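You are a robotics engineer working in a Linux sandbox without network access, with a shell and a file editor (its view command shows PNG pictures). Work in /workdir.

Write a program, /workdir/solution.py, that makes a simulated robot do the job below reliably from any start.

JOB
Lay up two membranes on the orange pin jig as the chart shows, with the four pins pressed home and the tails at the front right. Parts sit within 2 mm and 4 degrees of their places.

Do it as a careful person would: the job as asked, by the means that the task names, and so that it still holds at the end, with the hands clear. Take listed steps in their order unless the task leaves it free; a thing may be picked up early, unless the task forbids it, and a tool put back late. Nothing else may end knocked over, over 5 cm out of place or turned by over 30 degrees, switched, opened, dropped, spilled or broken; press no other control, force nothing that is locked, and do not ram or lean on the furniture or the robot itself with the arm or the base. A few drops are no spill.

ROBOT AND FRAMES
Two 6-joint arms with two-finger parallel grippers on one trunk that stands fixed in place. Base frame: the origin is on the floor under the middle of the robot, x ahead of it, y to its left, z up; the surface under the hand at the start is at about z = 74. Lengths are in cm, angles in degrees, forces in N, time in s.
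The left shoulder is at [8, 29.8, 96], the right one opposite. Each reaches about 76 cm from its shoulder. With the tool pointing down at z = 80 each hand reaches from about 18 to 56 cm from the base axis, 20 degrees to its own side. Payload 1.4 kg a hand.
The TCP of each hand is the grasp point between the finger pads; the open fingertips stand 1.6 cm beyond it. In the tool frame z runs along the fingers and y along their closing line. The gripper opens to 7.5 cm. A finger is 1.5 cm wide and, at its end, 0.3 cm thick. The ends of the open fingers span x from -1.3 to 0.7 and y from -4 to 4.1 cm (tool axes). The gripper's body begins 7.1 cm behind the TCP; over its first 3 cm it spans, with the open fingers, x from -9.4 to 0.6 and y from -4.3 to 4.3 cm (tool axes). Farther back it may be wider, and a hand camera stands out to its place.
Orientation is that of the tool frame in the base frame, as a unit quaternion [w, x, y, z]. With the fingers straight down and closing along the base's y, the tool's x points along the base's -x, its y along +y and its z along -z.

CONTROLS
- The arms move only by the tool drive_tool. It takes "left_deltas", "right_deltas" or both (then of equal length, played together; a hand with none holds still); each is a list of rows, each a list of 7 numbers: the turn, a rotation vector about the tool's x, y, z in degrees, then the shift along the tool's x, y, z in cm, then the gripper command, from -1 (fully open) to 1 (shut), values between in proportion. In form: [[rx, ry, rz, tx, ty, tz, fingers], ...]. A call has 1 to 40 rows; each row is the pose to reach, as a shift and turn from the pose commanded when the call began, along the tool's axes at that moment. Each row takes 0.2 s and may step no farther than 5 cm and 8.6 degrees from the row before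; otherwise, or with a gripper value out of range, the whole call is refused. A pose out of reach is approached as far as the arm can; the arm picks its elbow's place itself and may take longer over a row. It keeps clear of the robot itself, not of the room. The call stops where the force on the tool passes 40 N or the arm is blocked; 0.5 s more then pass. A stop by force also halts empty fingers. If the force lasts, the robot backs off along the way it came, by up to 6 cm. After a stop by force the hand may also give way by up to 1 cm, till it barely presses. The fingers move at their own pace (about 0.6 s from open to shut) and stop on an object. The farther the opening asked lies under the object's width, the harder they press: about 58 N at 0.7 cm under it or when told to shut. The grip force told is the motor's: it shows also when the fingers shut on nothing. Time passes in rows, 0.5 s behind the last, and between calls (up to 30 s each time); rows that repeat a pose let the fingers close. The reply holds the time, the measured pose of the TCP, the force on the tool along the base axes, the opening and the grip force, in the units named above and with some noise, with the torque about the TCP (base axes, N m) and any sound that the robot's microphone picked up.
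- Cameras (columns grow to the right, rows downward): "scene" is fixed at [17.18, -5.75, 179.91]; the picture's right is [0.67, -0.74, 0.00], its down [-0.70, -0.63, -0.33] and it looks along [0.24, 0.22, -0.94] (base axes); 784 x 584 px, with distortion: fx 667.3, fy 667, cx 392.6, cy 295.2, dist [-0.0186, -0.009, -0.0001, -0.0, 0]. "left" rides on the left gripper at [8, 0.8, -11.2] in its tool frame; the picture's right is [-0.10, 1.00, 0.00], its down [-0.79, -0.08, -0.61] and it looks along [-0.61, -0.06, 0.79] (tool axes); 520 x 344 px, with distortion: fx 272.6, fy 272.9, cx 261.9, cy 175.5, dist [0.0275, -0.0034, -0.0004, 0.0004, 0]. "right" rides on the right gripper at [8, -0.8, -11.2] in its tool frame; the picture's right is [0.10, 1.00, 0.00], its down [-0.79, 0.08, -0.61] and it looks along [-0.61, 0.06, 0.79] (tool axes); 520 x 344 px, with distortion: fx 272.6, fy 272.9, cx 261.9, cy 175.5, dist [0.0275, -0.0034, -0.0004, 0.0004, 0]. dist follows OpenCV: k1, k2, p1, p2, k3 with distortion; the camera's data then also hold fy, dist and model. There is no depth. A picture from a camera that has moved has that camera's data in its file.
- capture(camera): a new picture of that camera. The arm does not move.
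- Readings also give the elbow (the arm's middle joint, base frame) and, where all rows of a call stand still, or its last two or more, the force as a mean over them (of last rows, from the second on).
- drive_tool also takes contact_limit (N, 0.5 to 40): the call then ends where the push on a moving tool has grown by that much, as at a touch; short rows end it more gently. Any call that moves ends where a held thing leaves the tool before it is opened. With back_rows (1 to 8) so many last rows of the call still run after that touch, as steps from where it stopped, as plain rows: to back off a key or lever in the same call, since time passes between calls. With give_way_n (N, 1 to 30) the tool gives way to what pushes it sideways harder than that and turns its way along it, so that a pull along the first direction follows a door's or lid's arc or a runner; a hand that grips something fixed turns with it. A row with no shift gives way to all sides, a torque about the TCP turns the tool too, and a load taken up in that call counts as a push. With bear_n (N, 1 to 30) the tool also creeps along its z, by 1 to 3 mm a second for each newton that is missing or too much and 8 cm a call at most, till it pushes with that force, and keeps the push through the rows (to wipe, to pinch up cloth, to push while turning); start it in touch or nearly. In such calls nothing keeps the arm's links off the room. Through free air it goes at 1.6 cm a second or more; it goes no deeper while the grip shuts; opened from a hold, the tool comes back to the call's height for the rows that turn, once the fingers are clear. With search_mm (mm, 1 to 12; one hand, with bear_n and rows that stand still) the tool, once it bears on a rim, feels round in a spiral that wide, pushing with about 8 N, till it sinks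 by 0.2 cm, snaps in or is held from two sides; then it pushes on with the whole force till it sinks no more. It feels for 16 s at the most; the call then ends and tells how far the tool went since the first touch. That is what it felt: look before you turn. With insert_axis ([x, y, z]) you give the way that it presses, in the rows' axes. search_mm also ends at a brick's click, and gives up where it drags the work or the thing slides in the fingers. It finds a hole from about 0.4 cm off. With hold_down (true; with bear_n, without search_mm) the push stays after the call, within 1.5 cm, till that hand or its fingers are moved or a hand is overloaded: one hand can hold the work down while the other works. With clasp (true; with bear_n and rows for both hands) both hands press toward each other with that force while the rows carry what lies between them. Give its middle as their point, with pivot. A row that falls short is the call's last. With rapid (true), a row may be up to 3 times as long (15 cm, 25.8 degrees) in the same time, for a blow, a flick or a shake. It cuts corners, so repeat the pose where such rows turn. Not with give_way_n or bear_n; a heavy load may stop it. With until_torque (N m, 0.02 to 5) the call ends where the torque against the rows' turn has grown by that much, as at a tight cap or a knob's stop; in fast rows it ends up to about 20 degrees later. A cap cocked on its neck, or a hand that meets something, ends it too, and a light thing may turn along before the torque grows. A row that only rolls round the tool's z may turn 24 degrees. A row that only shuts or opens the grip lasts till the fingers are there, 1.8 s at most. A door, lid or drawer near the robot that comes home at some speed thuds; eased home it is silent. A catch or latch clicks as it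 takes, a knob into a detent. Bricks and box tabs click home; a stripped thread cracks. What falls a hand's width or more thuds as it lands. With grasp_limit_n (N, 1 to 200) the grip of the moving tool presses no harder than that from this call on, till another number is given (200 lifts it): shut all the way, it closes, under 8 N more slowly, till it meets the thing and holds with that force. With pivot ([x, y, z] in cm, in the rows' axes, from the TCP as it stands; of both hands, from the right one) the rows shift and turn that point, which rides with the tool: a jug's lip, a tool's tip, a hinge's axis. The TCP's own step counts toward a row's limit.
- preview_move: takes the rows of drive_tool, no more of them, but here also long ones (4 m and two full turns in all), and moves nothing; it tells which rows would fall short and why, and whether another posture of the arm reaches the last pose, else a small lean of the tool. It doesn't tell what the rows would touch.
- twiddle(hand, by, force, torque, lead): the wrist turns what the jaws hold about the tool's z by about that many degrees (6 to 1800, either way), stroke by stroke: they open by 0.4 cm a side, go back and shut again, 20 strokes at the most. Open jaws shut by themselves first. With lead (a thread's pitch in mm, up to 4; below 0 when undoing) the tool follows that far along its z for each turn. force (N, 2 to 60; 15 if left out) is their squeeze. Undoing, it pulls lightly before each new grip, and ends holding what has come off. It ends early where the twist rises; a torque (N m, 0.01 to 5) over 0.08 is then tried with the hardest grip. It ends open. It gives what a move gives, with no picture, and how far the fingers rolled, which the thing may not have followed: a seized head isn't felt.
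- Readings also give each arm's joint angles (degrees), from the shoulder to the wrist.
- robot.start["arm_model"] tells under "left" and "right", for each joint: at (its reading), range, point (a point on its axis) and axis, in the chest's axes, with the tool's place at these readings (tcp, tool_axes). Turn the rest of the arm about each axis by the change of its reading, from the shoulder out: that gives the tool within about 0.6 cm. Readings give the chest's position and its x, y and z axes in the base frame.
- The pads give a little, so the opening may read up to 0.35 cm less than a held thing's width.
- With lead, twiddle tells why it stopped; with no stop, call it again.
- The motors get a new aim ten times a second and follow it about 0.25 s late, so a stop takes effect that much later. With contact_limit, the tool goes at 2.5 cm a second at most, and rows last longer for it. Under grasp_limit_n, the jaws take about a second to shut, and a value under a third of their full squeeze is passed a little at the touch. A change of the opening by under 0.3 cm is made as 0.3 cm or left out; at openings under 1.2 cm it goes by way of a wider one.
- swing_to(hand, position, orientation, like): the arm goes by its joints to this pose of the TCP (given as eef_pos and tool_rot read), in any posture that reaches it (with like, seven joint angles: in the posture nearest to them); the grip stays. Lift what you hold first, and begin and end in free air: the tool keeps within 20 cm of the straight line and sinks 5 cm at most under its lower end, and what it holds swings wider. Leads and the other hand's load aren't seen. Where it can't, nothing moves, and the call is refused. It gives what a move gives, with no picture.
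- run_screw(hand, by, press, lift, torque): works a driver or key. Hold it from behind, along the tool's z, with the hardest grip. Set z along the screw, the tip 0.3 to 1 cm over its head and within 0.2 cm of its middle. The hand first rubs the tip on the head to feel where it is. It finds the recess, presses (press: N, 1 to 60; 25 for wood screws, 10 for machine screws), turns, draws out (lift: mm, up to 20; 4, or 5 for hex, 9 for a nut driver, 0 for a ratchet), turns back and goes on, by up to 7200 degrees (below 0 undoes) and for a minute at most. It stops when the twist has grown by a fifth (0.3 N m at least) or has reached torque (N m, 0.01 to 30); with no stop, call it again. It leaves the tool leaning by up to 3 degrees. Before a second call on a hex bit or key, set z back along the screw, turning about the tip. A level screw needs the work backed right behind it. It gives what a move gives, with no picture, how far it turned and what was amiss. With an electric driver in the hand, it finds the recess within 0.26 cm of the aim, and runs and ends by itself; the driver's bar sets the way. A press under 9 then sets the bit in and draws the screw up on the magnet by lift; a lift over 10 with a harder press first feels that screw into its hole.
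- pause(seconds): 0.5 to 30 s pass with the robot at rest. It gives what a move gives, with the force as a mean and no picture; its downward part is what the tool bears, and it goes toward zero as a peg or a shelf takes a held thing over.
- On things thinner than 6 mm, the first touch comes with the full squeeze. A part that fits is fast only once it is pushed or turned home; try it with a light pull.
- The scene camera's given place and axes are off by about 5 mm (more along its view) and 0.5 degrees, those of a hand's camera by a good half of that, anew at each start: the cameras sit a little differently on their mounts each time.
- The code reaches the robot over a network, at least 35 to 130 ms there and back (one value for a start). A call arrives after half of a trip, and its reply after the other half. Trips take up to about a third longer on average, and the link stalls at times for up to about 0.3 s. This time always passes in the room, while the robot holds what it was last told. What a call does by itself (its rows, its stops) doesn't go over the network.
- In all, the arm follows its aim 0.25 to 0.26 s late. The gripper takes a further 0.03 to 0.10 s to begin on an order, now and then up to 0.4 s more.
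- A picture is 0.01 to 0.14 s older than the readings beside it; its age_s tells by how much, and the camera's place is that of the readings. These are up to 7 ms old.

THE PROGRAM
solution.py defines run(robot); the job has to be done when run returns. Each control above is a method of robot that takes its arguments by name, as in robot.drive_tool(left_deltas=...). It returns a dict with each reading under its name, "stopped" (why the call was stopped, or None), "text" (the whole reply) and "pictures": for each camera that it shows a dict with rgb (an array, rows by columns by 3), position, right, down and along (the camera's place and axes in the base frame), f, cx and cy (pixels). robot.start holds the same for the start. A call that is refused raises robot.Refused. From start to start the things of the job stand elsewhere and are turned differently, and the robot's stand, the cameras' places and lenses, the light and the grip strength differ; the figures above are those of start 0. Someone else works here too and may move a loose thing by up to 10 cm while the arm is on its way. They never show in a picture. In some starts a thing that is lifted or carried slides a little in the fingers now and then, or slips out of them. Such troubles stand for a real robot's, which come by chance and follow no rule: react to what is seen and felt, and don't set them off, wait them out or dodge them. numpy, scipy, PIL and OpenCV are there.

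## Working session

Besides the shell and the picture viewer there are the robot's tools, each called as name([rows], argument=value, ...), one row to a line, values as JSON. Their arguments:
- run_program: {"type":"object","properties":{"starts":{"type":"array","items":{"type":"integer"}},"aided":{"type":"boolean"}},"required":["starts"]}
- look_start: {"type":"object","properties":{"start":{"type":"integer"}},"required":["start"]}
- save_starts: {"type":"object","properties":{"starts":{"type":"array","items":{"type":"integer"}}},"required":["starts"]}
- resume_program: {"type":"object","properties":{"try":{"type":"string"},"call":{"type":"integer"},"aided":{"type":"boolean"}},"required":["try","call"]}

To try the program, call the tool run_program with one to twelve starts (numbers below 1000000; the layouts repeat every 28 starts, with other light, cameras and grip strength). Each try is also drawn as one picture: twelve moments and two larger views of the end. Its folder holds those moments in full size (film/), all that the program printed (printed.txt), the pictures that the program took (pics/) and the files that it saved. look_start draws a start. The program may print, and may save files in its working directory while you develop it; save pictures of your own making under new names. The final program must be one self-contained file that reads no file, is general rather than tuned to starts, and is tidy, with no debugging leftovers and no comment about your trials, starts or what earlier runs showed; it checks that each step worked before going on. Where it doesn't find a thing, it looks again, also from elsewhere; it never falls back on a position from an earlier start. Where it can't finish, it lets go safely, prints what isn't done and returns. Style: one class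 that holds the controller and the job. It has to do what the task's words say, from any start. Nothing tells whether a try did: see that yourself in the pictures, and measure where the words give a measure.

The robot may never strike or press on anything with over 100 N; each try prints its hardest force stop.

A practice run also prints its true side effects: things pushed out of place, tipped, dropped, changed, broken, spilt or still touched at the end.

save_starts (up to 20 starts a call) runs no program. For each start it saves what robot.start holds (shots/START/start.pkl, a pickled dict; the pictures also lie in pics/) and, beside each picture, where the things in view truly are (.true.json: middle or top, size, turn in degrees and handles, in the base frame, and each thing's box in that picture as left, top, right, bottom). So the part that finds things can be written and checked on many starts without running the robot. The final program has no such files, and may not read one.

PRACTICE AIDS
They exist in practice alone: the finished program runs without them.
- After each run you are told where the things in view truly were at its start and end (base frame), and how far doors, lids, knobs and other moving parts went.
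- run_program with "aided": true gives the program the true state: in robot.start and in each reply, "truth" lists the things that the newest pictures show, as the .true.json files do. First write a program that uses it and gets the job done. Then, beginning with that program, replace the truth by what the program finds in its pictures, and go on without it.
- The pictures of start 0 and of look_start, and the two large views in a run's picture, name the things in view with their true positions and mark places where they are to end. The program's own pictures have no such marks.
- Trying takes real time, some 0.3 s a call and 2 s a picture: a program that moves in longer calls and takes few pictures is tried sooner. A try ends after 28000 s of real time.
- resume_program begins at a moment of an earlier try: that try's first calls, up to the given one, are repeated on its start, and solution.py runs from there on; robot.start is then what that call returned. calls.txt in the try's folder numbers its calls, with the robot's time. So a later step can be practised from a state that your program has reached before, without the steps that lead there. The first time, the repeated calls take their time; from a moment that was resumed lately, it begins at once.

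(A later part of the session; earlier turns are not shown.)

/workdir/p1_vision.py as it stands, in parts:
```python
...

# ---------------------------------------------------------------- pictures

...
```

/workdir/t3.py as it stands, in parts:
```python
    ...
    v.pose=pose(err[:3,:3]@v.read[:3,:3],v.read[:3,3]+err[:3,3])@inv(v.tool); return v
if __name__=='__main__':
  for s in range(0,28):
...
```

run_program(starts=[0,1,3,4,5,6,7,9], aided=true)

```text
start 0: the program ran to its end; ended at 196 s after 184 calls; force stops 0; side effects: lu lower1 is still touched; picture: runs/019_start0/film.png
truly, at the start (base frame, cm): pin jig middle [48.5, 19.0, 74.6], turned -90.0 degrees; clear keypad film middle [38.9, 49.0, 76.0], turned -115.0 degrees; green keypad film middle [47.1, 45.2, 76.0], turned -115.0 degrees; white spacer film middle [56.0, 43.1, 76.0], turned -115.0 degrees; white spacer film middle [39.4, -14.5, 76.0], turned -80.0 degrees; clear keypad film middle [48.6, -14.8, 76.0], turned -80.0 degrees; green keypad film middle [57.5, -13.2, 76.0], turned -80.0 degrees; register pin middle [31.4, 26.9, 75.7], turned -90.0 degrees; register pin middle [31.4, 23.5, 75.7], turned -90.0 degrees; register pin middle [31.4, 20.1, 75.7], turned -90.0 degrees; register pin middle [31.4, 16.7, 75.7], turned -90.0 degrees; pin block middle [31.4, 21.8, 74.6], turned -90.0 degrees; film rest middle [47.9, 46.9, 75.0], turned -115.0 degrees; film rest middle [48.3, -12.9, 75.0], turned -80.0 degrees
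truly, at the end (base frame, cm): pin jig middle [48.5, 19.0, 74.6], turned -90.0 degrees; clear keypad film middle [38.9, 49.0, 76.0], turned -115.0 degrees; green keypad film middle [52.7, 18.2, 75.2], turned -90.0 degrees; white spacer film middle [56.0, 43.1, 76.0], turned -115.0 degrees; white spacer film middle [39.5, -14.5, 76.0], turned -80.0 degrees; clear keypad film middle [48.7, -14.7, 76.0], turned -80.0 degrees; green keypad film middle [23.9, -47.3, 97.5], turned 178.0 degrees; register pin middle [54.0, 28.1, 75.7], turned -83.0 degrees; register pin middle [54.0, 12.3, 75.7], turned -95.0 degrees; register pin middle [45.6, 28.1, 75.7], turned -83.0 degrees; register pin middle [45.6, 12.3, 75.7], turned -117.0 degrees; film rest middle [47.9, 46.9, 75.0], turned -115.0 degrees; pin block middle [31.5, 22.1, 74.6], turned -90.0 degrees; digital scale middle [64.8, -65.0, 96.9], turned -90.0 degrees
Not finished: film trouble

start 1: the program ran to its end; ended at 129 s after 82 calls; force stops 0; side effects: lu pin1 is still touched; picture: runs/019_start1/film.png
truly, at the start (base frame, cm): pin jig middle [53.5, -1.0, 74.6], turned -90.0 degrees; clear keypad film middle [38.1, 28.1, 76.0], turned -82.0 degrees; green keypad film middle [47.0, 29.4, 76.0], turned -82.0 degrees; white spacer film middle [55.7, 32.5, 76.0], turned -82.0 degrees; white spacer film middle [41.7, -27.5, 76.0], turned -99.0 degrees; clear keypad film middle [50.3, -30.9, 76.0], turned -99.0 degrees; green keypad film middle [59.1, -32.4, 76.0], turned -99.0 degrees; register pin middle [37.2, 6.4, 75.7], turned -95.0 degrees; register pin middle [37.0, 3.0, 75.7], turned -95.0 degrees; register pin middle [36.7, -0.4, 75.7], turned -95.0 degrees; register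 pin middle [36.4, -3.8, 75.7], turned -95.0 degrees; pin block middle [36.8, 1.3, 74.6], turned -95.0 degrees; film rest middle [50.6, -29.0, 75.0], turned -99.0 degrees; film rest middle [46.8, 31.3, 75.0], turned -82.0 degrees
truly, at the end (base frame, cm): pin jig middle [53.6, -1.1, 74.6], turned -90.0 degrees; clear keypad film middle [38.1, 28.1, 76.0], turned -82.0 degrees; green keypad film middle [47.0, 29.4, 76.0], turned -82.0 degrees; white spacer film middle [55.7, 32.5, 76.0], turned -82.0 degrees; white spacer film middle [41.7, -27.5, 76.0], turned -99.0 degrees; clear keypad film middle [50.3, -30.9, 76.0], turned -99.0 degrees; green keypad film middle [59.1, -32.4, 76.0], turned -99.0 degrees; register pin middle [59.1, 8.0, 75.7], turned -102.0 degrees; register pin middle [24.0, 46.3, 96.3], turned -82.0 degrees; register pin middle [36.8, 0.4, 75.7], turned -88.0 degrees; register pin middle [59.1, -7.8, 75.7], turned -67.0 degrees; film rest middle [46.8, 31.3, 75.0], turned -82.0 degrees; film rest middle [50.6, -29.0, 75.0], turned -99.0 degrees
Not finished: pin trouble

start 3: the program ran to its end; ended at 104 s after 73 calls; force stops 0; side effects: lu pin2 is still touched; picture: runs/019_start3/film.png
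truly, at the start (base frame, cm): pin jig middle [43.5, 9.0, 74.6], turned -90.0 degrees; clear keypad film middle [29.4, 36.8, 76.0], turned -89.0 degrees; green keypad film middle [38.4, 36.9, 76.0], turned -89.0 degrees; white spacer film middle [47.4, 39.0, 76.0], turned -89.0 degrees; white spacer film middle [36.1, -18.6, 76.0], turned -103.0 degrees; clear keypad film middle [44.4, -22.5, 76.0], turned -103.0 degrees; green keypad film middle [53.2, -24.6, 76.0], turned -103.0 degrees; register pin middle [29.2, 17.0, 75.7], turned -87.0 degrees; register pin middle [29.3, 13.6, 75.7], turned -87.0 degrees; register pin middle [29.5, 10.2, 75.7], turned -87.0 degrees; register pin middle [29.7, 6.8, 75.7], turned -87.0 degrees; pin block middle [29.4, 11.9, 74.6], turned -87.0 degrees; film rest middle [38.4, 38.8, 75.0], turned -89.0 degrees; film rest middle [44.9, -20.7, 75.0], turned -103.0 degrees; lay-up chart middle [71.7, 17.2, 87.3], turned -87.0 degrees; digital scale middle [59.8, -75.0, 96.9], turned -90.0 degrees
truly, at the end (base frame, cm): pin jig middle [43.5, 9.0, 74.6], turned -90.0 degrees; clear keypad film middle [29.4, 36.8, 76.0], turned -89.0 degrees; green keypad film middle [38.4, 36.9, 76.0], turned -89.0 degrees; white spacer film middle [47.4, 39.0, 76.0], turned -89.0 degrees; white spacer film middle [36.1, -18.6, 76.0], turned -103.0 degrees; clear keypad film middle [44.4, -22.5, 76.0], turned -103.0 degrees; green keypad film middle [53.2, -24.6, 76.0], turned -103.0 degrees; register pin middle [29.1, 17.8, 75.7], turned -89.0 degrees; register pin middle [49.1, 18.1, 75.7], turned -50.0 degrees; register pin middle [25.7, 43.0, 96.4], turned -46.0 degrees; register pin middle [29.4, 7.6, 75.7], turned -88.0 degrees; film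 rest middle [38.4, 38.8, 75.0], turned -89.0 degrees; film rest middle [44.9, -20.7, 75.0], turned -103.0 degrees; pin block middle [29.2, 12.7, 74.6], turned -88.0 degrees; door lever middle [3.9, 77.2, 102.1], turned to -0.0 degrees (shut 0.0, open 40.0)
truly, parts that move: door lever turns from 0 (shut) to 40 (open) degrees: -0 at the start, -0 to -0 on the way, -0 at the end
Not finished: pin trouble

start 4: the program ran to its end; ended at 343 s after 265 calls; force stops 0; side effects: none; picture: runs/019_start4/film.png
truly, at the start (base frame, cm): pin jig middle [38.5, 19.0, 74.6], turned -90.0 degrees; clear keypad film middle [24.3, 49.3, 76.0], turned -107.0 degrees; green keypad film middle [32.9, 46.7, 76.0], turned -107.0 degrees; white spacer film middle [42.1, 45.9, 76.0], turned -107.0 degrees; white spacer film middle [33.4, -5.7, 76.0], turned -90.0 degrees; clear keypad film middle [42.4, -7.6, 76.0], turned -90.0 degrees; green keypad film middle [51.4, -7.5, 76.0], turned -90.0 degrees; register pin middle [23.8, 12.6, 75.7], turned -87.0 degrees; register pin middle [24.0, 9.2, 75.7], turned -87.0 degrees; register pin middle [24.2, 5.9, 75.7], turned -87.0 degrees; register pin middle [24.4, 2.5, 75.7], turned -87.0 degrees; pin block middle [24.1, 7.5, 74.6], turned -87.0 degrees; film rest middle [42.4, -5.7, 75.0], turned -90.0 degrees; film rest middle [33.5, 48.5, 75.0], turned -107.0 degrees; lay-up chart middle [66.3, 14.9, 87.3], turned -89.0 degrees
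truly, at the end (base frame, cm): pin jig middle [38.5, 19.0, 74.6], turned -90.0 degrees; clear keypad film middle [42.7, 18.3, 75.4], turned -90.0 degrees; green keypad film middle [42.7, 18.3, 75.2], turned -90.0 degrees; white spacer film middle [34.3, 20.2, 75.3], turned -90.0 degrees; white spacer film middle [42.7, 20.2, 75.3], turned -90.0 degrees; clear keypad film middle [34.3, 18.3, 75.4], turned -90.0 degrees; green keypad film middle [34.3, 18.3, 75.2], turned -90.0 degrees; register pin middle [35.6, 12.3, 75.7], turned -32.0 degrees; register pin middle [44.0, 12.3, 75.7], turned -28.0 degrees; film rest middle [33.5, 48.5, 75.0], turned -107.0 degrees; digital scale tare button middle [46.2, -70.5, 97.9], slid to -0.0 (shut 0.0, open 0.2); digital scale middle [54.8, -65.0, 96.9], turned -90.0 degrees; pin block middle [23.7, 7.5, 74.6], turned -88.0 degrees
truly, parts that move: digital scale tare button slides from 0 (shut) to 2 (open) mm: -0 at the start, -0 to -0 on the way, -0 at the end; top tool chest drawer slides from 0 (shut) to 375 (open) mm: 0 at the start, 0 to 0 on the way, 0 at the end

start 5: the program ran to its end; ended at 214 s after 196 calls; force stops 0; side effects: lu lower1 is still touched; picture: runs/019_start5/film.png
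truly, at the start (base frame, cm): pin jig middle [43.5, 9.0, 74.6], turned -90.0 degrees; clear keypad film middle [30.3, 38.9, 76.0], turned -104.0 degrees; green keypad film middle [39.0, 36.7, 76.0], turned -104.0 degrees; white spacer film middle [48.2, 36.4, 76.0], turned -104.0 degrees; white spacer film middle [41.0, -21.4, 76.0], turned -97.0 degrees; clear keypad film middle [49.7, -24.3, 76.0], turned -97.0 degrees; green keypad film middle [58.7, -25.4, 76.0], turned -97.0 degrees; register pin middle [28.6, 13.2, 75.7], turned -82.0 degrees; register pin middle [29.0, 9.8, 75.7], turned -82.0 degrees; register pin middle [29.5, 6.5, 75.7], turned -82.0 degrees; register pin middle [29.9, 3.1, 75.7], turned -82.0 degrees; pin block middle [29.3, 8.2, 74.6], turned -82.0 degrees; film rest middle [39.5, 38.6, 75.0], turned -104.0 degrees; film rest middle [50.0, -22.4, 75.0], turned -97.0 degrees; lay-up chart middle [70.0, 14.4, 87.3], turned -94.0 degrees
truly, at the end (base frame, cm): pin jig middle [43.5, 9.0, 74.6], turned -90.0 degrees; clear keypad film middle [30.3, 38.9, 76.0], turned -104.0 degrees; green keypad film middle [47.7, 8.3, 75.2], turned -90.0 degrees; white spacer film middle [48.2, 36.4, 76.0], turned -104.0 degrees; white spacer film middle [41.0, -21.4, 76.0], turned -97.0 degrees; clear keypad film middle [49.7, -24.3, 76.0], turned -97.0 degrees; green keypad film middle [22.1, -45.7, 98.1], turned 180.0 degrees; register pin middle [40.6, 2.3, 75.7], turned -69.0 degrees; register pin middle [49.0, 18.1, 75.7], turned -57.0 degrees; register pin middle [49.0, 2.3, 75.7], turned -72.0 degrees; register pin middle [40.6, 18.1, 75.7], turned -68.0 degrees; film rest middle [39.5, 38.6, 75.0], turned -104.0 degrees; film rest middle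 [49.9, -22.4, 75.0], turned -97.0 degrees; pin block middle [29.3, 8.1, 74.6], turned -82.0 degrees
Not finished: film trouble

start 6: the program ran to its end; ended at 140 s after 97 calls; force stops 0; side effects: none; picture: runs/019_start6/film.png
truly, at the start (base frame, cm): pin jig middle [43.5, 14.0, 74.6], turned -90.0 degrees; clear keypad film middle [33.2, 44.3, 76.0], turned -89.0 degrees; green keypad film middle [42.2, 44.5, 76.0], turned -89.0 degrees; white spacer film middle [51.1, 46.5, 76.0], turned -89.0 degrees; white spacer film middle [34.5, -20.9, 76.0], turned -64.0 degrees; clear keypad film middle [43.4, -18.7, 76.0], turned -64.0 degrees; green keypad film middle [51.5, -14.8, 76.0], turned -64.0 degrees; register pin middle [28.5, 17.7, 75.7], turned -98.0 degrees; register pin middle [28.0, 14.3, 75.7], turned -98.0 degrees; register pin middle [27.6, 10.9, 75.7], turned -98.0 degrees; register pin middle [27.1, 7.5, 75.7], turned -98.0 degrees; pin block middle [27.8, 12.6, 74.6], turned -98.0 degrees; film rest middle [42.6, -17.0, 75.0], turned -64.0 degrees; film rest middle [42.2, 46.4, 75.0], turned -89.0 degrees; lay-up chart middle [70.8, 15.6, 87.3], turned -91.0 degrees
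truly, at the end (base frame, cm): pin jig middle [43.5, 14.0, 74.6], turned -90.0 degrees; clear keypad film middle [33.2, 44.3, 76.0], turned -89.0 degrees; green keypad film middle [42.2, 44.5, 76.0], turned -89.0 degrees; white spacer film middle [51.1, 46.5, 76.0], turned -89.0 degrees; white spacer film middle [34.5, -20.9, 76.0], turned -64.0 degrees; clear keypad film middle [43.4, -18.7, 76.0], turned -64.0 degrees; green keypad film middle [51.5, -14.8, 76.0], turned -64.0 degrees; register pin middle [28.4, 17.7, 75.7], turned -97.0 degrees; register pin middle [49.0, 23.1, 75.7], turned -55.0 degrees; register pin middle [49.0, 7.3, 75.7], turned -68.0 degrees; register pin middle [27.1, 7.5, 75.7], turned -98.0 degrees; film rest middle [42.2, 46.4, 75.0], turned -89.0 degrees; pin block middle [27.8, 12.6, 74.6], turned -98.0 degrees; film rest middle [42.6, -17.0, 75.0], turned -64.0 degrees; digital scale middle [59.8, -70.0, 96.9], turned -90.0 degrees
truly, parts that move: door lever turns from 0 (shut) to 40 (open) degrees: -0 at the start, -0 to -0 on the way, -0 at the end
Not finished: a pin would not go in

start 7: the program ran to its end; ended at 90 s after 61 calls; force stops 0; side effects: lu pin1 is still touched; picture: runs/019_start7/film.png
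truly, at the start (base frame, cm): pin jig middle [48.5, 9.0, 74.6], turned -90.0 degrees; clear keypad film middle [34.6, 42.4, 76.0], turned -118.0 degrees; green keypad film middle [42.5, 38.1, 76.0], turned -118.0 degrees; white spacer film middle [51.3, 35.5, 76.0], turned -118.0 degrees; white spacer film middle [36.9, -19.1, 76.0], turned -92.0 degrees; clear keypad film middle [45.8, -21.3, 76.0], turned -92.0 degrees; green keypad film middle [54.8, -21.7, 76.0], turned -92.0 degrees; register pin middle [33.3, 16.1, 75.7], turned -102.0 degrees; register pin middle [32.6, 12.8, 75.7], turned -102.0 degrees; register pin middle [31.9, 9.4, 75.7], turned -102.0 degrees; register pin middle [31.3, 6.1, 75.7], turned -102.0 degrees; pin block middle [32.3, 11.1, 74.6], turned -102.0 degrees; film rest middle [45.9, -19.4, 75.0], turned -92.0 degrees; film rest middle [43.4, 39.8, 75.0], turned -118.0 degrees; lay-up chart middle [72.6, 11.0, 87.3], turned -82.0 degrees
truly, at the end (base frame, cm): pin jig middle [48.5, 9.0, 74.6], turned -90.0 degrees; clear keypad film middle [34.6, 42.4, 76.0], turned -118.0 degrees; green keypad film middle [42.5, 38.1, 76.0], turned -118.0 degrees; white spacer film middle [51.3, 35.5, 76.0], turned -118.0 degrees; white spacer film middle [36.9, -19.1, 76.0], turned -92.0 degrees; clear keypad film middle [45.8, -21.3, 76.0], turned -92.0 degrees; green keypad film middle [54.8, -21.7, 76.0], turned -92.0 degrees; register pin middle [54.0, 18.1, 75.7], turned -98.0 degrees; register pin middle [25.0, 46.2, 96.2], turned -77.0 degrees; register pin middle [31.9, 9.2, 75.7], turned -102.0 degrees; register pin middle [31.2, 5.9, 75.7], turned -101.0 degrees; film rest middle [43.4, 39.8, 75.0], turned -118.0 degrees;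 film rest middle [45.9, -19.4, 75.0], turned -92.0 degrees; pin block middle [32.2, 10.9, 74.6], turned -101.0 degrees
Not finished: pin trouble

start 9: the program ran to its end; ended at 92 s after 42 calls; force stops 0; side effects: lu pin1 is still touched; picture: runs/019_start9/film.png
truly, at the start (base frame, cm): pin jig middle [51.5, 10.2, 74.6], turned -80.0 degrees; clear keypad film middle [38.5, 37.1, 76.0], turned -86.0 degrees; green keypad film middle [47.5, 37.7, 76.0], turned -86.0 degrees; white spacer film middle [56.4, 40.2, 76.0], turned -86.0 degrees; white spacer film middle [39.1, -19.0, 76.0], turned -87.0 degrees; clear keypad film middle [48.1, -20.4, 76.0], turned -87.0 degrees; green keypad film middle [57.1, -19.9, 76.0], turned -87.0 degrees; register pin middle [35.5, 5.4, 75.7], turned -92.0 degrees; register pin middle [35.4, 2.0, 75.7], turned -92.0 degrees; register pin middle [35.3, -1.4, 75.7], turned -92.0 degrees; register pin middle [35.2, -4.8, 75.7], turned -92.0 degrees; pin block middle [35.4, 0.3, 74.6], turned -92.0 degrees; film rest middle [48.0, -18.5, 75.0], turned -87.0 degrees; film rest middle [47.4, 39.6, 75.0], turned -86.0 degrees; lay-up chart middle [76.1, 13.5, 87.3], turned -89.0 degrees
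truly, at the end (base frame, cm): pin jig middle [51.5, 10.2, 74.6], turned -80.0 degrees; clear keypad film middle [38.5, 37.1, 76.0], turned -86.0 degrees; green keypad film middle [47.5, 37.7, 76.0], turned -86.0 degrees; white spacer film middle [56.4, 40.2, 76.0], turned -86.0 degrees; white spacer film middle [39.1, -19.0, 76.0], turned -87.0 degrees; clear keypad film middle [48.1, -20.4, 76.0], turned -87.0 degrees; green keypad film middle [57.1, -19.9, 76.0], turned -87.0 degrees; register pin middle [35.6, 5.8, 75.7], turned -92.0 degrees; register pin middle [25.7, 46.8, 96.4], turned -89.0 degrees; register pin middle [35.3, -1.0, 75.7], turned -92.0 degrees; register pin middle [35.2, -4.4, 75.7], turned -92.0 degrees; film rest middle [47.4, 39.6, 75.0], turned -86.0 degrees; film rest middle [48.0, -18.5, 75.0], turned -87.0 degrees
Not finished: pin trouble
```

```bash
cd /workdir; for s in 9 7 3 1; do echo == $s; tail -n 16 runs/019_start$s/out.txt | cut -c1-190; done
```

```text
== 9
19 measure left block fit 0.91 n 117 [0.92 0.   0.88 0.  ] tilt 0.2 d [0.   0.   0.34] moved [-3.    0.78] -2.3
19 pin plan 1 0 left 10 1.7 -89 0.0
21 measure left block fit 1.00 n 127 [1. 0. 1. 0.] tilt 0.7 d [-0.    0.   -0.13] moved [ 0.02 -0.08] 0.3
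23 measure left block fit 0.99 n 120 [1.   0.   0.96 0.  ] tilt 0.9 d [ 0.   -0.    0.05] moved [ 0.01 -0.2 ] 0.1
25 measure left block fit 0.90 n 106 [0.94 0.   0.76 0.  ] tilt 0.5 d [0.   0.   0.04] moved [-0.04  0.02] -0.1
27 measure left block fit 0.96 n 111 [0.97 0.   0.91 0.  ] tilt 0.1 d [0.   0.   0.01] moved [0.34 0.  ] -0.1
27 pin [0.44 0.27 2.93] 0.65
32 measure left jig fit 1.00 n 315 [0.98 1.   1.   0.  ] tilt 4.3 d [ 0.    0.   -0.71] moved [-0.81  0.48] -0.0
34 measure left jig fit 1.00 n 279 [1.   1.   0.98 0.  ] tilt 1.7 d [0.   0.   0.72] moved [-0.34 -0.76] -0.0
36 measure left jig fit 1.00 n 280 [1. 1. 1. 0.] tilt 0.2 d [0.   0.   0.09] moved [ 0.03 -0.06] -0.1
36 over bush [0.04 0.03 0.66]
   # 37 drive_tool ['the left tool went since the first touch: [0.01, 0.02, 0.0]']
38 measure left jig fit 0.99 n 265 [1.   0.99 0.98 0.  ] tilt 0.2 d [0.   0.   0.22] moved [-0.03 -0.08] -0.1
38 pressed False [ 0.07  0.28 -0.04]
Not finished: pin trouble
cpu 28
== 7
34 pressed True [ 0.02  0.13 -1.09]
36 pin plan 1 1 left 20 -1.7 79 0.9
40 measure left block fit 0.98 n 123 [1.   0.   0.88 0.  ] tilt 1.5 d [ 0.    0.   -0.25] moved [ 0.09 -0.16] 0.3
42 measure left block fit 0.96 n 121 [0.97 0.   0.92 0.  ] tilt 0.4 d [0.   0.   0.09] moved [0.01 0.04] 0.1
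44 measure left block fit 0.89 n 103 [0.95 0.   0.67 0.  ] tilt 0.1 d [0.   0.   0.04] moved [ 0.09 -0.01] -0.2
46 measure left block fit 0.93 n 107 [0.96 0.   0.82 0.  ] tilt 0.2 d [ 0.    0.   -0.04] moved [ 0.12 -0.03] 0.1
46 pin [ 0.61 -0.16  3.04] 0.64
51 measure left jig fit 1.00 n 108 [1. 1. 1. 0.] tilt 0.6 d [ 0.    0.   -0.29] moved [ 0.38 -0.67] 0.1
53 measure left jig fit 1.00 n 145 [1. 1. 1. 0.] tilt 0.1 d [-0.    0.    0.03] moved [0.03 0.04] 0.0
55 measure left jig fit 1.00 n 144 [1. 1. 1. 0.] tilt 0.1 d [ 0.    0.   -0.02] moved [-0.    0.03] 0.0
55 over bush [-0.05 -0.01  0.52]
   # 56 drive_tool ['the left tool went since the first touch: [0.02, 0.02, -0.01]']
57 measure left jig fit 1.00 n 139 [1. 1. 1. 0.] tilt 0.2 d [0.   0.   0.25] moved [-0.18  0.01] 0.2
57 pressed False [ 0.09  0.25 -0.03]
Not finished: pin trouble
cpu 10
== 3
47 measure left block fit 0.99 n 92 [1.   0.   0.95 0.  ] tilt 0.2 d [0.   0.   0.11] moved [-0.04  0.06] 0.0
49 measure left block fit 0.99 n 92 [1.   0.   0.95 0.  ] tilt 0.0 d [0.   0.   0.01] moved [-0.04  0.01] -0.0
51 measure left block fit 1.00 n 95 [1. 0. 1. 0.] tilt 0.1 d [ 0.   -0.    0.02] moved [ 0.03 -0.  ] 0.0
51 pin [0.4  0.09 3.25] 0.65
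56 measure left jig fit 0.99 n 158 [0.98 1.   1.   0.  ] tilt 0.8 d [ 0.    0.   -0.43] moved [ 1.29 -0.04] 0.0
58 measure left jig fit 1.00 n 123 [1. 1. 1. 0.] tilt 0.5 d [0.  0.  0.2] moved [ 0.01 -0.27] -0.2
60 measure left jig fit 1.00 n 143 [1. 1. 1. 0.] tilt 0.0 d [0.  0.  0.1] moved [ 0.06 -0.02] 0.1
62 measure left jig fit 1.00 n 144 [1. 1. 1. 0.] tilt 0.2 d [ 0.    0.   -0.01] moved [-0.08  0.08] 0.3
64 measure left jig fit 1.00 n 143 [1. 1. 1. 0.] tilt 0.2 d [ 0.   -0.   -0.07] moved [-0.13  0.05] 0.1
66 measure left jig fit 1.00 n 147 [1. 1. 1. 0.] tilt 0.1 d [ 0.    0.   -0.05] moved [-0.01  0.05] -0.0
67 over bush [-0.03  0.06  0.37]
   # 68 drive_tool ['the left tool went since the first touch: [0.02, 0.04, 0.0]']
69 measure left jig fit 1.00 n 136 [1. 1. 1. 0.] tilt 0.3 d [0.   0.   0.18] moved [ 0.13 -0.15] -0.3
69 pressed False [ 0.08  0.4  -0.08]
Not finished: pin trouble
cpu 16
== 1
55 pressed True [-0.08  0.08 -1.06]
57 pin plan 0 0 left 10 -1.7 85 0.4
62 measure left block fit 0.99 n 127 [1.   0.   0.96 0.  ] tilt 0.7 d [ 0.    0.   -0.37] moved [-0.04 -0.28] 0.1
64 measure left block fit 1.00 n 122 [1. 0. 1. 0.] tilt 0.3 d [-0.    0.   -0.01] moved [ 0.22 -0.1 ] -0.0
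66 measure left block fit 0.96 n 111 [0.97 0.   0.92 0.  ] tilt 0.1 d [0.   0.   0.01] moved [-0.04  0.06] -0.1
68 measure left block fit 0.98 n 111 [0.99 0.   0.95 0.  ] tilt 0.1 d [ 0.  0. -0.] moved [-0.28  0.03] 0.0
68 pin [0.28 0.34 2.96] 0.64
72 measure left jig fit 0.99 n 405 [1.   0.99 0.98 0.  ] tilt 0.6 d [ 0.    0.   -0.05] moved [ 0.35 -0.23] 0.4
74 measure left jig fit 1.00 n 342 [1.   1.   0.99 0.  ] tilt 0.2 d [0.   0.   0.19] moved [ 0.02 -0.07] 0.2
76 measure left jig fit 0.99 n 322 [1.   1.   0.98 0.  ] tilt 0.2 d [ 0.    0.   -0.16] moved [0.05 0.02] -0.1
76 over bush [-0.03 -0.08  0.22]
   # 77 drive_tool ['the left tool went since the first touch: [0.01, 0.04, -0.01]']
78 measure left jig fit 0.99 n 320 [1.   1.   0.98 0.  ] tilt 0.3 d [0.   0.   0.14] moved [-0.03 -0.09] -0.2
78 pressed False [-0.02 -0.09 -0.06]
Not finished: pin trouble
cpu 15
```

```bash
cd /workdir; for s in 6 0 5; do echo == $s; tail -n 22 runs/019_start$s/out.txt | cut -c1-150; done
```

```text
== 6
67 measure left jig fit 1.00 n 151 [1. 1. 1. 0.] tilt 0.2 d [0.   0.   0.07] moved [-0.01 -0.  ] 0.0
67 pressed True [-0.05 -0.04 -1.08]
69 pin plan 0 0 left 10 -5.1 -145 0.5
73 measure left block fit 0.76 n 52 [0.82 0.   0.5  0.  ] tilt 1.6 d [0.   0.   0.77] moved [-0.18 -0.28] -0.3
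75 measure left block fit 0.72 n 62 [0.75 0.   0.6  0.  ] tilt 0.5 d [0.   0.   0.03] moved [-3.54 -0.13] 0.2
75 pin plan 0 0 left 10 5.1 -133 0.4
78 measure left block fit 0.69 n 76 [0.8  0.   0.32 0.  ] tilt 4.4 d [0.   0.   0.07] moved [4.48 0.01] -1.1
78 pin plan 0 0 left 10 -5.1 -143 0.5
80 measure left block fit 0.86 n 60 [0.91 0.   0.62 0.  ] tilt 0.8 d [ 0.    0.   -0.03] moved [-0.51 -0.01] -0.2
82 measure left block fit 0.77 n 61 [0.85 0.   0.5  0.  ] tilt 1.0 d [ 0.    0.   -0.06] moved [-0.62 -0.04] -0.4
84 measure left block fit 0.80 n 60 [0.91 0.   0.47 0.  ] tilt 2.8 d [0.   0.   0.22] moved [-0.2  -0.07] 1.2
86 measure left block fit 0.90 n 66 [0.98 0.   0.67 0.  ] tilt 2.6 d [ 0.    0.   -0.95] moved [0.42 0.57] 0.3
88 measure left block fit 0.89 n 67 [0.98 0.   0.63 0.  ] tilt 0.6 d [ 0.    0.   -0.14] moved [ 0.04 -0.16] 0.3
89 approach miss [-0.08 -0.03  0.63] [-1.11 -0.83  0.55]
89 pin plan 0 0 left 10 -5.1 -145 0.5
91 measure left block fit 0.65 n 61 [0.68 0.   0.53 0.  ] tilt 0.2 d [0.   0.   0.98] moved [-3.57 -0.33] -0.1
91 pin plan 0 0 left 10 5.1 -133 0.4
93 measure left block fit 0.99 n 111 [1.   0.   0.96 0.  ] tilt 0.6 d [ 0.    0.   -0.87] moved [3.73 0.4 ] 0.0
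93 pin plan 0 0 left 10 -5.1 -145 0.5
95 measure left block fit 0.64 n 58 [0.68 0.   0.44 0.  ] tilt 0.8 d [0.   0.   0.81] moved [-3.69 -0.27] -0.1
Not finished: a pin would not go in
cpu 38
== 0
168 measure right jig fit 0.81 n 180 [0.89 0.   0.72 0.81] tilt 0.4 d [0.   0.   0.05] moved [0.15 0.08] -0.3
168 holes [ 0.01 -0.18  2.99  0.01 -0.18  2.96]
170 load green fit 0.97 [0.98 0.96 0.97 0.  ] [-0.05  0.    0.  ] [ 0.29 -0.    0.03]
170 measure right jig fit 0.81 n 193 [0.88 0.   0.83 0.79] tilt 0.1 d [ 0.    0.   -0.02] moved [0.   0.08] -0.0
170 holes [-0.13 -0.06  2.23 -0.13 -0.06  2.21]
172 load green fit 0.98 [1.   0.97 0.97 0.  ] [-0.01 -0.03  0.02] [-0.11  0.09 -0.08]
172 measure right jig fit 0.87 n 179 [0.88 0.   0.95 0.86] tilt 0.2 d [ 0.    0.   -0.11] moved [-0.01 -0.03] -0.1
172 holes [-0.12 -0.08  3.59 -0.12 -0.06  3.56]
174 load green fit 0.97 [0.94 0.97 1.   0.  ] [0.01 0.01 0.02] [-0.06  0.01 -0.02]
174 measure right jig fit 0.88 n 182 [0.88 0.   0.94 0.87] tilt 0.2 d [ 0.   -0.    0.12] moved [ 0.02 -0.05] 0.0
174 holes [-0.06 -0.01  3.43 -0.06 -0.02  3.43]
176 load green fit 0.97 [0.96 0.98 0.97 0.  ] [ 0.04 -0.03 -0.07] [ 0.11 -0.02  0.11]
176 measure right jig fit 0.84 n 196 [0.92 0.   0.82 0.82] tilt 0.1 d [0.   0.   0.01] moved [0.06 0.04] 0.0
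176 holes [-0.02 -0.04  2.45 -0.02 -0.08  2.51]
178 load green fit 0.98 [0.96 0.98 1.   0.  ] [-0.01 -0.    0.01] [ 0.03 -0.05 -0.05]
178 measure right jig fit 0.83 n 198 [0.92 0.   0.68 0.83] tilt 0.0 d [ 0.    0.   -0.01] moved [0.03 0.03] 0.0
178 holes [0.   0.05 2.17 0.   0.09 2.19]
180 load green fit 0.94 [0.87 0.96 1.   0.  ] [-0.01  0.02  0.06] [-0.31  0.02 -0.  ]
180 measure right jig fit 0.88 n 178 [0.91 0.   0.94 0.87] tilt 0.1 d [ 0.    0.   -0.15] moved [-0.07  0.01] -0.0
180 holes [0.02 0.05 3.53 0.02 0.09 3.57]
Not finished: film trouble
cpu 23
== 5
184 holes [-0.08  0.06  2.18 -0.08  0.07  2.12]
   # 185 drive_tool ['head pan, tilt: [13.7, 61.5]']
186 load green fit 0.98 [1.   1.   0.81 0.  ] [-0.   -0.01  0.01] [-0.08  0.07  0.12]
186 measure right jig fit 0.96 n 186 [0.82 0.   0.   0.99] tilt 0.1 d [ 0.    0.   -0.02] moved [-0.02  0.01] 0.0
186 holes [ 0.07 -0.07  1.57  0.07 -0.05  1.57]
   # 187 drive_tool ['head pan, tilt: [13.7, 61.5]']
188 load green fit 0.98 [0.93 1.   1.   0.  ] [ 0. -0. -0.] [ 0.04  0.02 -0.15]
188 measure right jig fit 0.99 n 194 [1.   0.   1.   0.99] tilt 0.3 d [ 0.    0.   -0.11] moved [-0.02 -0.02] -0.1
188 holes [ 0.06 -0.06  2.99  0.06 -0.02  3.01]
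   # 189 drive_tool ['head pan, tilt: [13.7, 61.5]']
190 load green fit 0.98 [0.95 1.   0.88 0.  ] [-0.02  0.02  0.  ] [0.01 0.06 0.1 ]
190 measure right jig fit 0.91 n 181 [0.81 0.   0.   0.93] tilt 0.2 d [0.   0.   0.11] moved [-1.89 -0.05] 0.1
190 holes [1.79 0.03 2.16 1.79 0.05 2.11]
   # 191 drive_tool ['head pan, tilt: [13.7, 61.5]']
192 load green fit 1.00 [1. 1. 1. 0.] [ 0.01 -0.02 -0.02] [-0.11 -0.06 -0.04]
192 measure right jig fit 0.98 n 196 [1.   0.   1.   0.98] tilt 0.2 d [ 0.   0.  -0.1] moved [1.92 0.06] -0.0
192 holes [-0.09 -0.05  3.53 -0.09 -0.01  3.57]
   # 193 drive_tool ['head pan, tilt: [13.7, 61.5]']
Not finished: film trouble
   # 194 drive_tool ['head pan, tilt: [13.7, 61.5]']
   # 195 drive_tool ['head pan, tilt: [13.7, 61.5]']
cpu 22
```

```bash
cd /workdir; cat > show.py <<'E'
# python3 show.py RUN[_START] cols scale [crop x0,y0,x1,y1] idx...
import sys,pickle,glob,numpy as np,cv2
def folder(run):
    a=str(run).split('_'); return glob.glob(f'/workdir/runs/{int(a[0]):03d}_start{a[1] if len(a)>1 else "*"}')[0]
def load(run,notes=False):
    L=pickle.load(open(folder(run)+'/log2.pkl','rb'))
    for n,k,r in L[0]:
        for p in r.get('pictures',{}).values(): p['rgb']=cv2.imdecode(p['rgb'],-1)
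    return L if notes else L[0]
def grid(ims,cols,out='/workdir/pics/a.png'):
    h=max(i.shape[0] for i in ims); w=max(i.shape[1] for i in ims)
    M=np.zeros((h*((len(ims)+cols-1)//cols),w*cols,3),np.uint8)
    for k,i in enumerate(ims): M[h*(k//cols):h*(k//cols)+i.shape[0],w*(k%cols):w*(k%cols)+i.shape[1]]=i
    cv2.imwrite(out,M[...,::-1])
if __name__=='__main__':
    L=load(sys.argv[1]); cols=int(sys.argv[2]); sc=float(sys.argv[3]); a=sys.argv[4:]; crop=None
    if ',' in a[0]: crop=list(map(int,a.pop(0).split(',')))
    ims=[]
    for i in a:
        if ':' in i: r,i=i.split(':'); L=load(r)
        i=int(i)
        im=np.array(list(L[i][2]['pictures'].values())[0]['rgb'])
        if crop: im=im[crop[1]:crop[3],crop[0]:crop[2]]
        im=cv2.resize(im,None,fx=sc,fy=sc,interpolation=cv2.INTER_CUBIC if sc>=1 else cv2.INTER_AREA); cv2.putText(im,str(i),(3,16),0,.55,(255,255,0),2); ims.append(im)
    grid(ims,cols)
E
python3 - <<'E'
from show import *
for s,i in ((9,37),(7,56),(3,68),(1,77),(7,33),(1,54)):
    L=load(f'19_{s}'); j=i-2
    print(s,i,L[j][2]['t'],L[i][2]['t'],L[j][2]['left_eef_pos'],L[i][2]['left_eef_pos'],L[j][2]['left_force'],L[i][2]['left_force'],L[i][2]['stopped'])
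for s,ii in ((0,range(165,181,2)),(5,range(179,193,2))):
    L=load(f'19_{s}')
    for i in ii:
        n,k,r=L[i]; print(s,i,np.round(np.array(k['right_deltas'])[-1,3:6],2),r['right_eef_pos'],r['right_force'],r['right_joint angles'],r['stopped'])
E
python3 show.py 19_0 3 1.0 168 170 178 19_5:184 186 190 19_6:73 75 95; grep -n "head\|neck" runs/019_start5/out.txt | head -3
```

```text
9 37 68.3 86.5 [55.77, 19.98, 78.97] [55.91, 20.02, 78.06] [3.8, -1.1, 0.4] [1.6, -0.6, 12.4] None
7 56 66.1 84.1 [53.38, 1.76, 79.3] [53.59, 1.88, 78.49] [11.1, -6.6, -2.4] [5.3, -2.3, 11.3] None
1:   # 1 drive_tool ['head pan, tilt: [13.7, 61.5]']
2:   # 2 drive_tool ['head pan, tilt: [13.7, 61.5]']
3:   # 3 drive_tool ['head pan, tilt: [13.7, 61.5]']Traceback (most recent call last):
  File "<stdin>", line 4, in <module>
KeyError: 't'
```

View /workdir/pics/a.png

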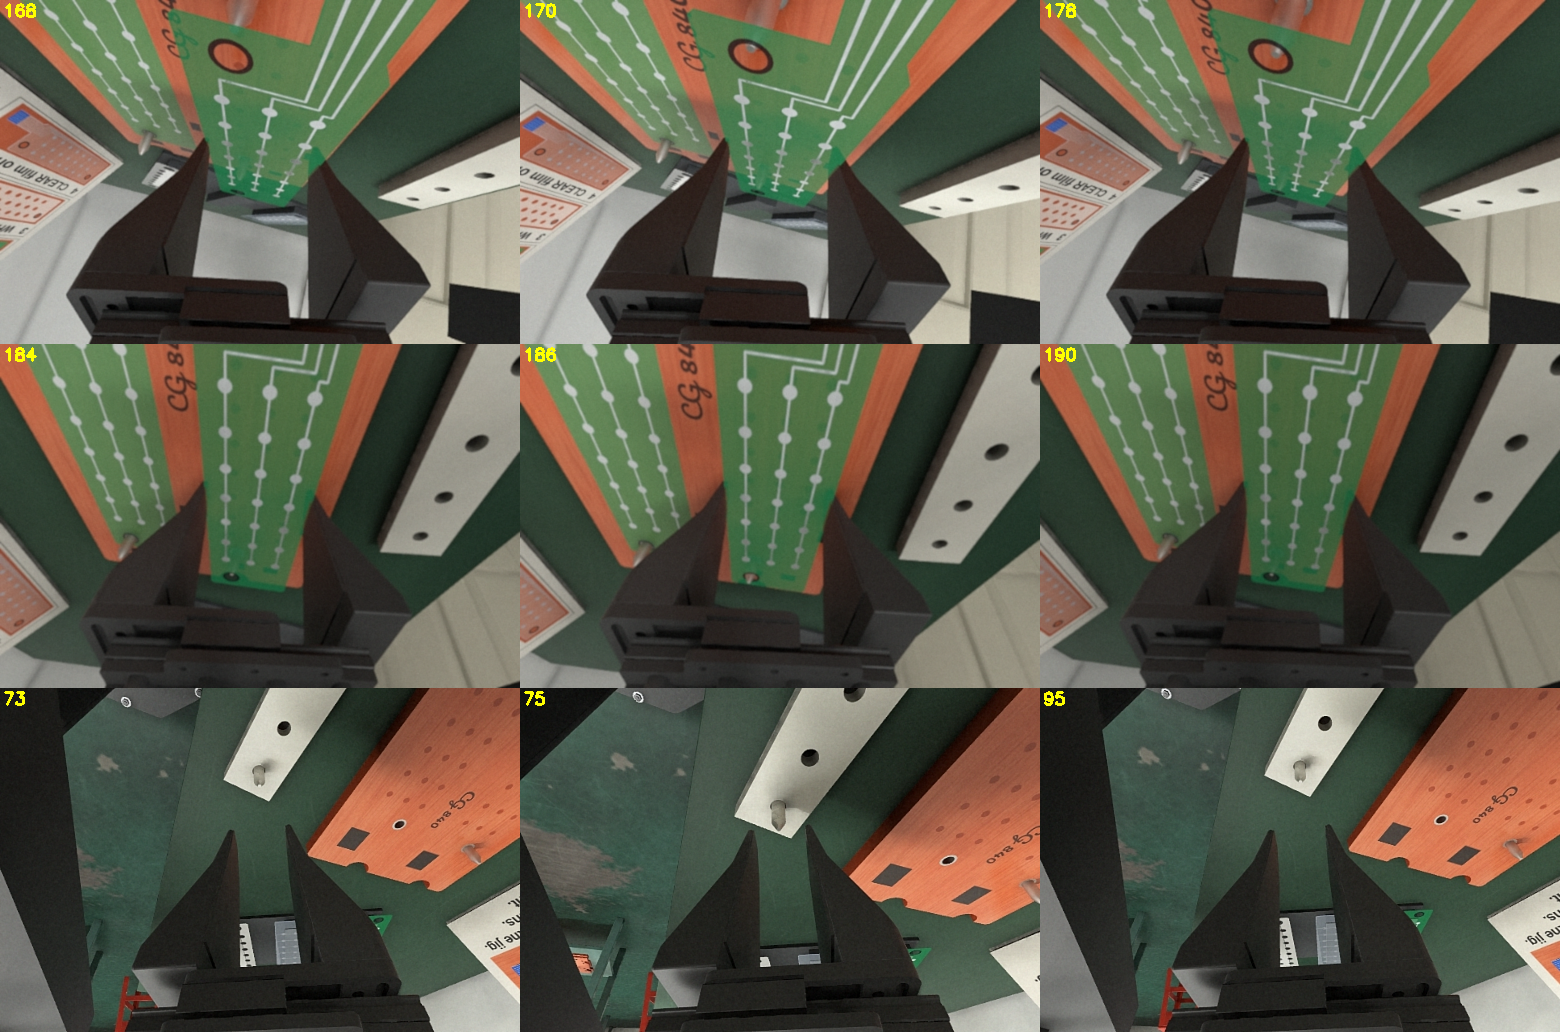

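```bash
cd /workdir; python3 - <<'E'
from show import *
def prev(L,i): return [x[2] for x in L[:i] if 'left_eef_pos' in x[2]][-1]
for s in (0,1,3,4,5,6,7,9):
    L=load(f'19_{s}')
    for i,(n,k,r) in enumerate(L):
        if 'search_mm' in k:
            h='left' if 'left_deltas' in k else 'right'; p=prev(L,i)
            print(s,i,h,'dt %.1f'%(r['t']-p['t']),np.round(np.array(r[h+'_eef_pos'])-p[h+'_eef_pos'],2),p[h+'_force'],r[h+'_force'],'snap' in r['text'],np.round(k['insert_axis'],2),[l[-24:] for l in r['text'].split('\n') if 'first touch' in l])
for s,ii in ((0,range(165,181,2)),(5,range(179,193,2))):
    L=load(f'19_{s}')
    for i in ii:
        n,k,r=L[i]; print(s,i,np.round(np.array(k['right_deltas'])[-1,3:6],2),r['right_eef_pos'],r['right_force'],r['right_joint angles'],r['stopped'])
E
grep "film plan" runs/019_start[05]/out.txt
```

```text
0 32 left dt 4.4 [-0.18 -0.07 -1.5 ] [9.1, -0.6, -2.1] [-8.3, 0.6, 3.6] True [0.17 0.   0.99] ['uch: [-0.06, 0.0, -0.63]']
0 57 left dt 4.0 [-0.07 -0.09 -1.45] [-5.7, 1.9, -0.1] [-9.4, 2.7, 3.8] True [ 0.34 -0.    0.94] ['ch: [-0.04, 0.01, -0.65]']
0 79 left dt 4.1 [-0.08  0.08 -1.59] [-5.9, 1.0, 2.2] [-6.0, 0.7, 4.5] True [ 0.17 -0.    0.99] ['uch: [-0.06, 0.0, -0.66]']
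0 106 left dt 4.5 [-0.14  0.01 -1.49] [5.7, -2.2, -0.9] [-5.8, 2.1, 4.2] True [ 0.18 -0.    0.98] ['ouch: [-0.02, 0.0, -0.6]']
1 30 left dt 5.4 [ 0.13 -0.11 -1.49] [-8.0, 3.0, 2.4] [-9.5, 3.4, 5.3] True [0.47 0.   0.88] ['ch: [0.19, -0.03, -1.03]']
1 54 right dt 4.2 [ 0.12 -0.02 -1.64] [-0.4, -0.3, 1.4] [-9.9, -3.5, 4.0] True [ 0.48 -0.    0.88] ['touch: [0.0, 0.0, -0.66]']
1 77 left dt 17.5 [-0.08  0.08 -0.42] [0.3, -0.3, 2.0] [6.2, -2.8, 11.7] False [ 0.17 -0.    0.98] ['uch: [0.01, 0.04, -0.01]']
3 36 left dt 4.4 [ 0.   -0.14 -1.52] [-1.4, -0.8, 2.3] [4.3, -2.0, 7.5] True [ 0.19 -0.    0.98] ['ch: [0.07, -0.02, -0.63]']
3 68 left dt 17.8 [ 0.11 -0.21 -0.63] [-0.2, -0.9, -1.4] [5.7, -4.3, 10.9] False [ 0.18 -0.    0.98] ['touch: [0.02, 0.04, 0.0]']
4 44 left dt 4.3 [-0.08  0.04 -1.36] [-1.1, 0.2, -1.7] [-3.3, -1.4, 4.9] True [ 0.17 -0.01  0.99] ['touch: [0.0, 0.0, -0.63]']
4 69 left dt 4.2 [-0.05 -0.01 -1.4 ] [-3.4, 1.6, 0.9] [1.3, -0.5, 6.2] True [ 0.16 -0.    0.99] ['ouch: [0.01, 0.0, -0.64]']
4 91 left dt 4.8 [ 0.02 -0.04 -1.51] [0.0, 1.1, 1.9] [-0.5, 0.0, 7.0] True [ 0.17 -0.01  0.99] ['ouch: [0.01, 0.0, -0.66]']
4 114 left dt 4.4 [ 0.06  0.06 -1.31] [2.6, -1.5, -0.5] [-3.5, 3.2, 6.3] True [ 0.16 -0.    0.99] ['ouch: [0.01, 0.0, -0.65]']
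5 33 left dt 4.1 [-0.03 -0.06 -1.47] [-0.8, -0.8, 2.0] [-2.7, 0.3, 4.2] True [0.17 0.01 0.99] ['uch: [0.0, -0.01, -0.64]']
5 56 left dt 4.1 [-0.02  0.04 -1.52] [-10.3, 7.0, 1.2] [-9.9, 5.5, 5.3] True [ 0.16 -0.    0.99] ['touch: [0.0, 0.0, -0.62]']
5 80 left dt 4.5 [-0.07  0.07 -1.41] [2.0, -1.0, -1.9] [-0.9, -0.6, 4.2] True [ 0.17 -0.    0.99] ['ch: [0.02, -0.01, -0.63]']
5 101 left dt 4.1 [-0.03 -0.01 -1.45] [1.1, -0.5, 2.0] [-0.1, 0.2, 3.7] True [0.18 0.01 0.98] ['ouch: [0.01, 0.0, -0.64]']
6 43 left dt 4.4 [-0.04  0.01 -1.58] [-4.1, -0.2, 2.0] [-4.6, 1.0, 5.9] True [ 0.17 -0.01  0.98] ['h: [-0.01, -0.01, -0.65]']
6 66 left dt 4.4 [ 0.01  0.   -1.51] [-5.5, 2.6, 0.8] [-1.8, 1.0, 5.8] True [ 0.17 -0.    0.99] ['ouch: [0.01, 0.0, -0.65]']
7 33 left dt 4.3 [ 0.09  0.09 -1.59] [-2.8, 1.3, 2.1] [0.2, -1.4, 5.0] True [0.17 0.01 0.99] ['touch: [0.0, 0.0, -0.66]']
7 56 left dt 18.0 [ 0.21  0.12 -0.81] [11.1, -6.6, -2.4] [5.3, -2.3, 11.3] False [ 0.34 -0.01  0.94] ['uch: [0.02, 0.02, -0.01]']
9 37 left dt 18.2 [ 0.14  0.04 -0.91] [3.8, -1.1, 0.4] [1.6, -0.6, 12.4] False [ 0.18 -0.01  0.98] ['touch: [0.01, 0.02, 0.0]']
0 165 [-1.1  -0.3  -1.64] [44.49, 18.38, 79.17] [7.5, 8.4, -1.6] [49.8, 71.1, 0.0, 39.6, 37.7, 74.4, -38.8] None
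0 167 [ 0.64 -0.02  1.01] [44.53, 18.29, 78.24] [-4.3, -6.8, 1.9] [49.7, 71.2, 0.0, 41.6, 35.4, 74.4, -38.8] None
0 169 [ 0.45 -0.06  0.68] [44.73, 18.39, 77.49] [-0.1, 0.5, 1.8] [49.6, 72.7, 0.0, 40.2, 35.2, 74.4, -38.8] None
0 171 [-1.11 -0.31 -1.63] [44.73, 18.38, 78.94] [-0.1, 0.2, -2.9] [49.6, 71.7, 0.0, 39.0, 37.4, 74.4, -38.8] None
0 173 [0.59 0.07 0.66] [44.72, 18.32, 78.66] [-0.2, 0.2, 1.8] [49.7, 71.7, 0.0, 39.5, 36.9, 74.6, -38.8] None
0 175 [0.45 0.1  0.57] [44.74, 18.26, 77.77] [4.5, 5.7, -0.4] [49.6, 72.4, 0.0, 40.1, 35.9, 74.6, -38.8] None
0 177 [ 0.22 -0.01  0.28] [44.9, 18.19, 77.46] [3.2, 4.2, 1.3] [49.4, 72.6, 0.0, 40.5, 35.1, 74.4, -39.2] None
0 179 [-1.1  -0.31 -1.64] [44.9, 18.24, 78.93] [1.7, 0.5, -2.5] [49.5, 71.8, 0.0, 38.8, 37.7, 74.5, -39.2] None
5 179 [0.03 0.02 0.53] [39.09, 10.5, 77.5] [-8.3, -11.3, 3.5] [52.8, 66.6, 0.0, 47.8, 54.4, 87.5, -36.3] None
5 181 [-0.36 -0.16 -1.96] [39.11, 10.53, 78.98] [-0.2, -1.2, -3.5] [52.8, 65.8, 0.0, 45.9, 57.1, 87.5, -36.4] None
5 183 [0.28 0.16 1.28] [39.1, 10.54, 78.14] [-6.1, -9.7, 1.5] [52.8, 66.2, 0.0, 47.1, 55.3, 87.6, -36.3] None
5 185 [0.18 0.11 0.56] [38.99, 10.4, 77.57] [-4.5, -6.9, 1.2] [52.8, 66.2, 0.0, 48.3, 54.4, 87.5, -36.3] None
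5 187 [-0.36 -0.16 -1.96] [39.0, 10.44, 79.12] [-0.2, 0.2, -2.9] [52.9, 65.6, 0.0, 46.0, 57.4, 87.5, -36.3] None
5 189 [0.2  0.08 1.44] [39.01, 10.58, 78.13] [-6.7, -9.0, 0.7] [52.9, 66.4, 0.0, 46.7, 55.8, 87.6, -36.3] None
5 191 [-0.36 -0.16 -1.96] [39.02, 10.56, 79.68] [-1.2, -1.1, -2.5] [52.9, 65.8, 0.0, 44.3, 58.9, 87.5, -36.3] None
runs/019_start0/out.txt:109 film plan green left 1 (0, 180, 0, 0) False 0.0
runs/019_start0/out.txt:137 film plan green right 0 (0, 180, 35, 10) False 6.8
runs/019_start5/out.txt:104 film plan green left 1 (0, 180, 0, 0) False 1.1
runs/019_start5/out.txt:132 film plan green right 0 (0, 180, 10, 5) False 3.1
runs/019_start5/out.txt:145 film plan green right 0 (0, 180, 10, 5) False 2.7
```

```bash
cd /workdir; python3 show.py 19_9 4 2.6 190,70,340,210 36 38 19_7:55 57 19_3:66 69 19_1:76 78 19_1:29 31 19_5:32 34
```

```text
(no output)
```

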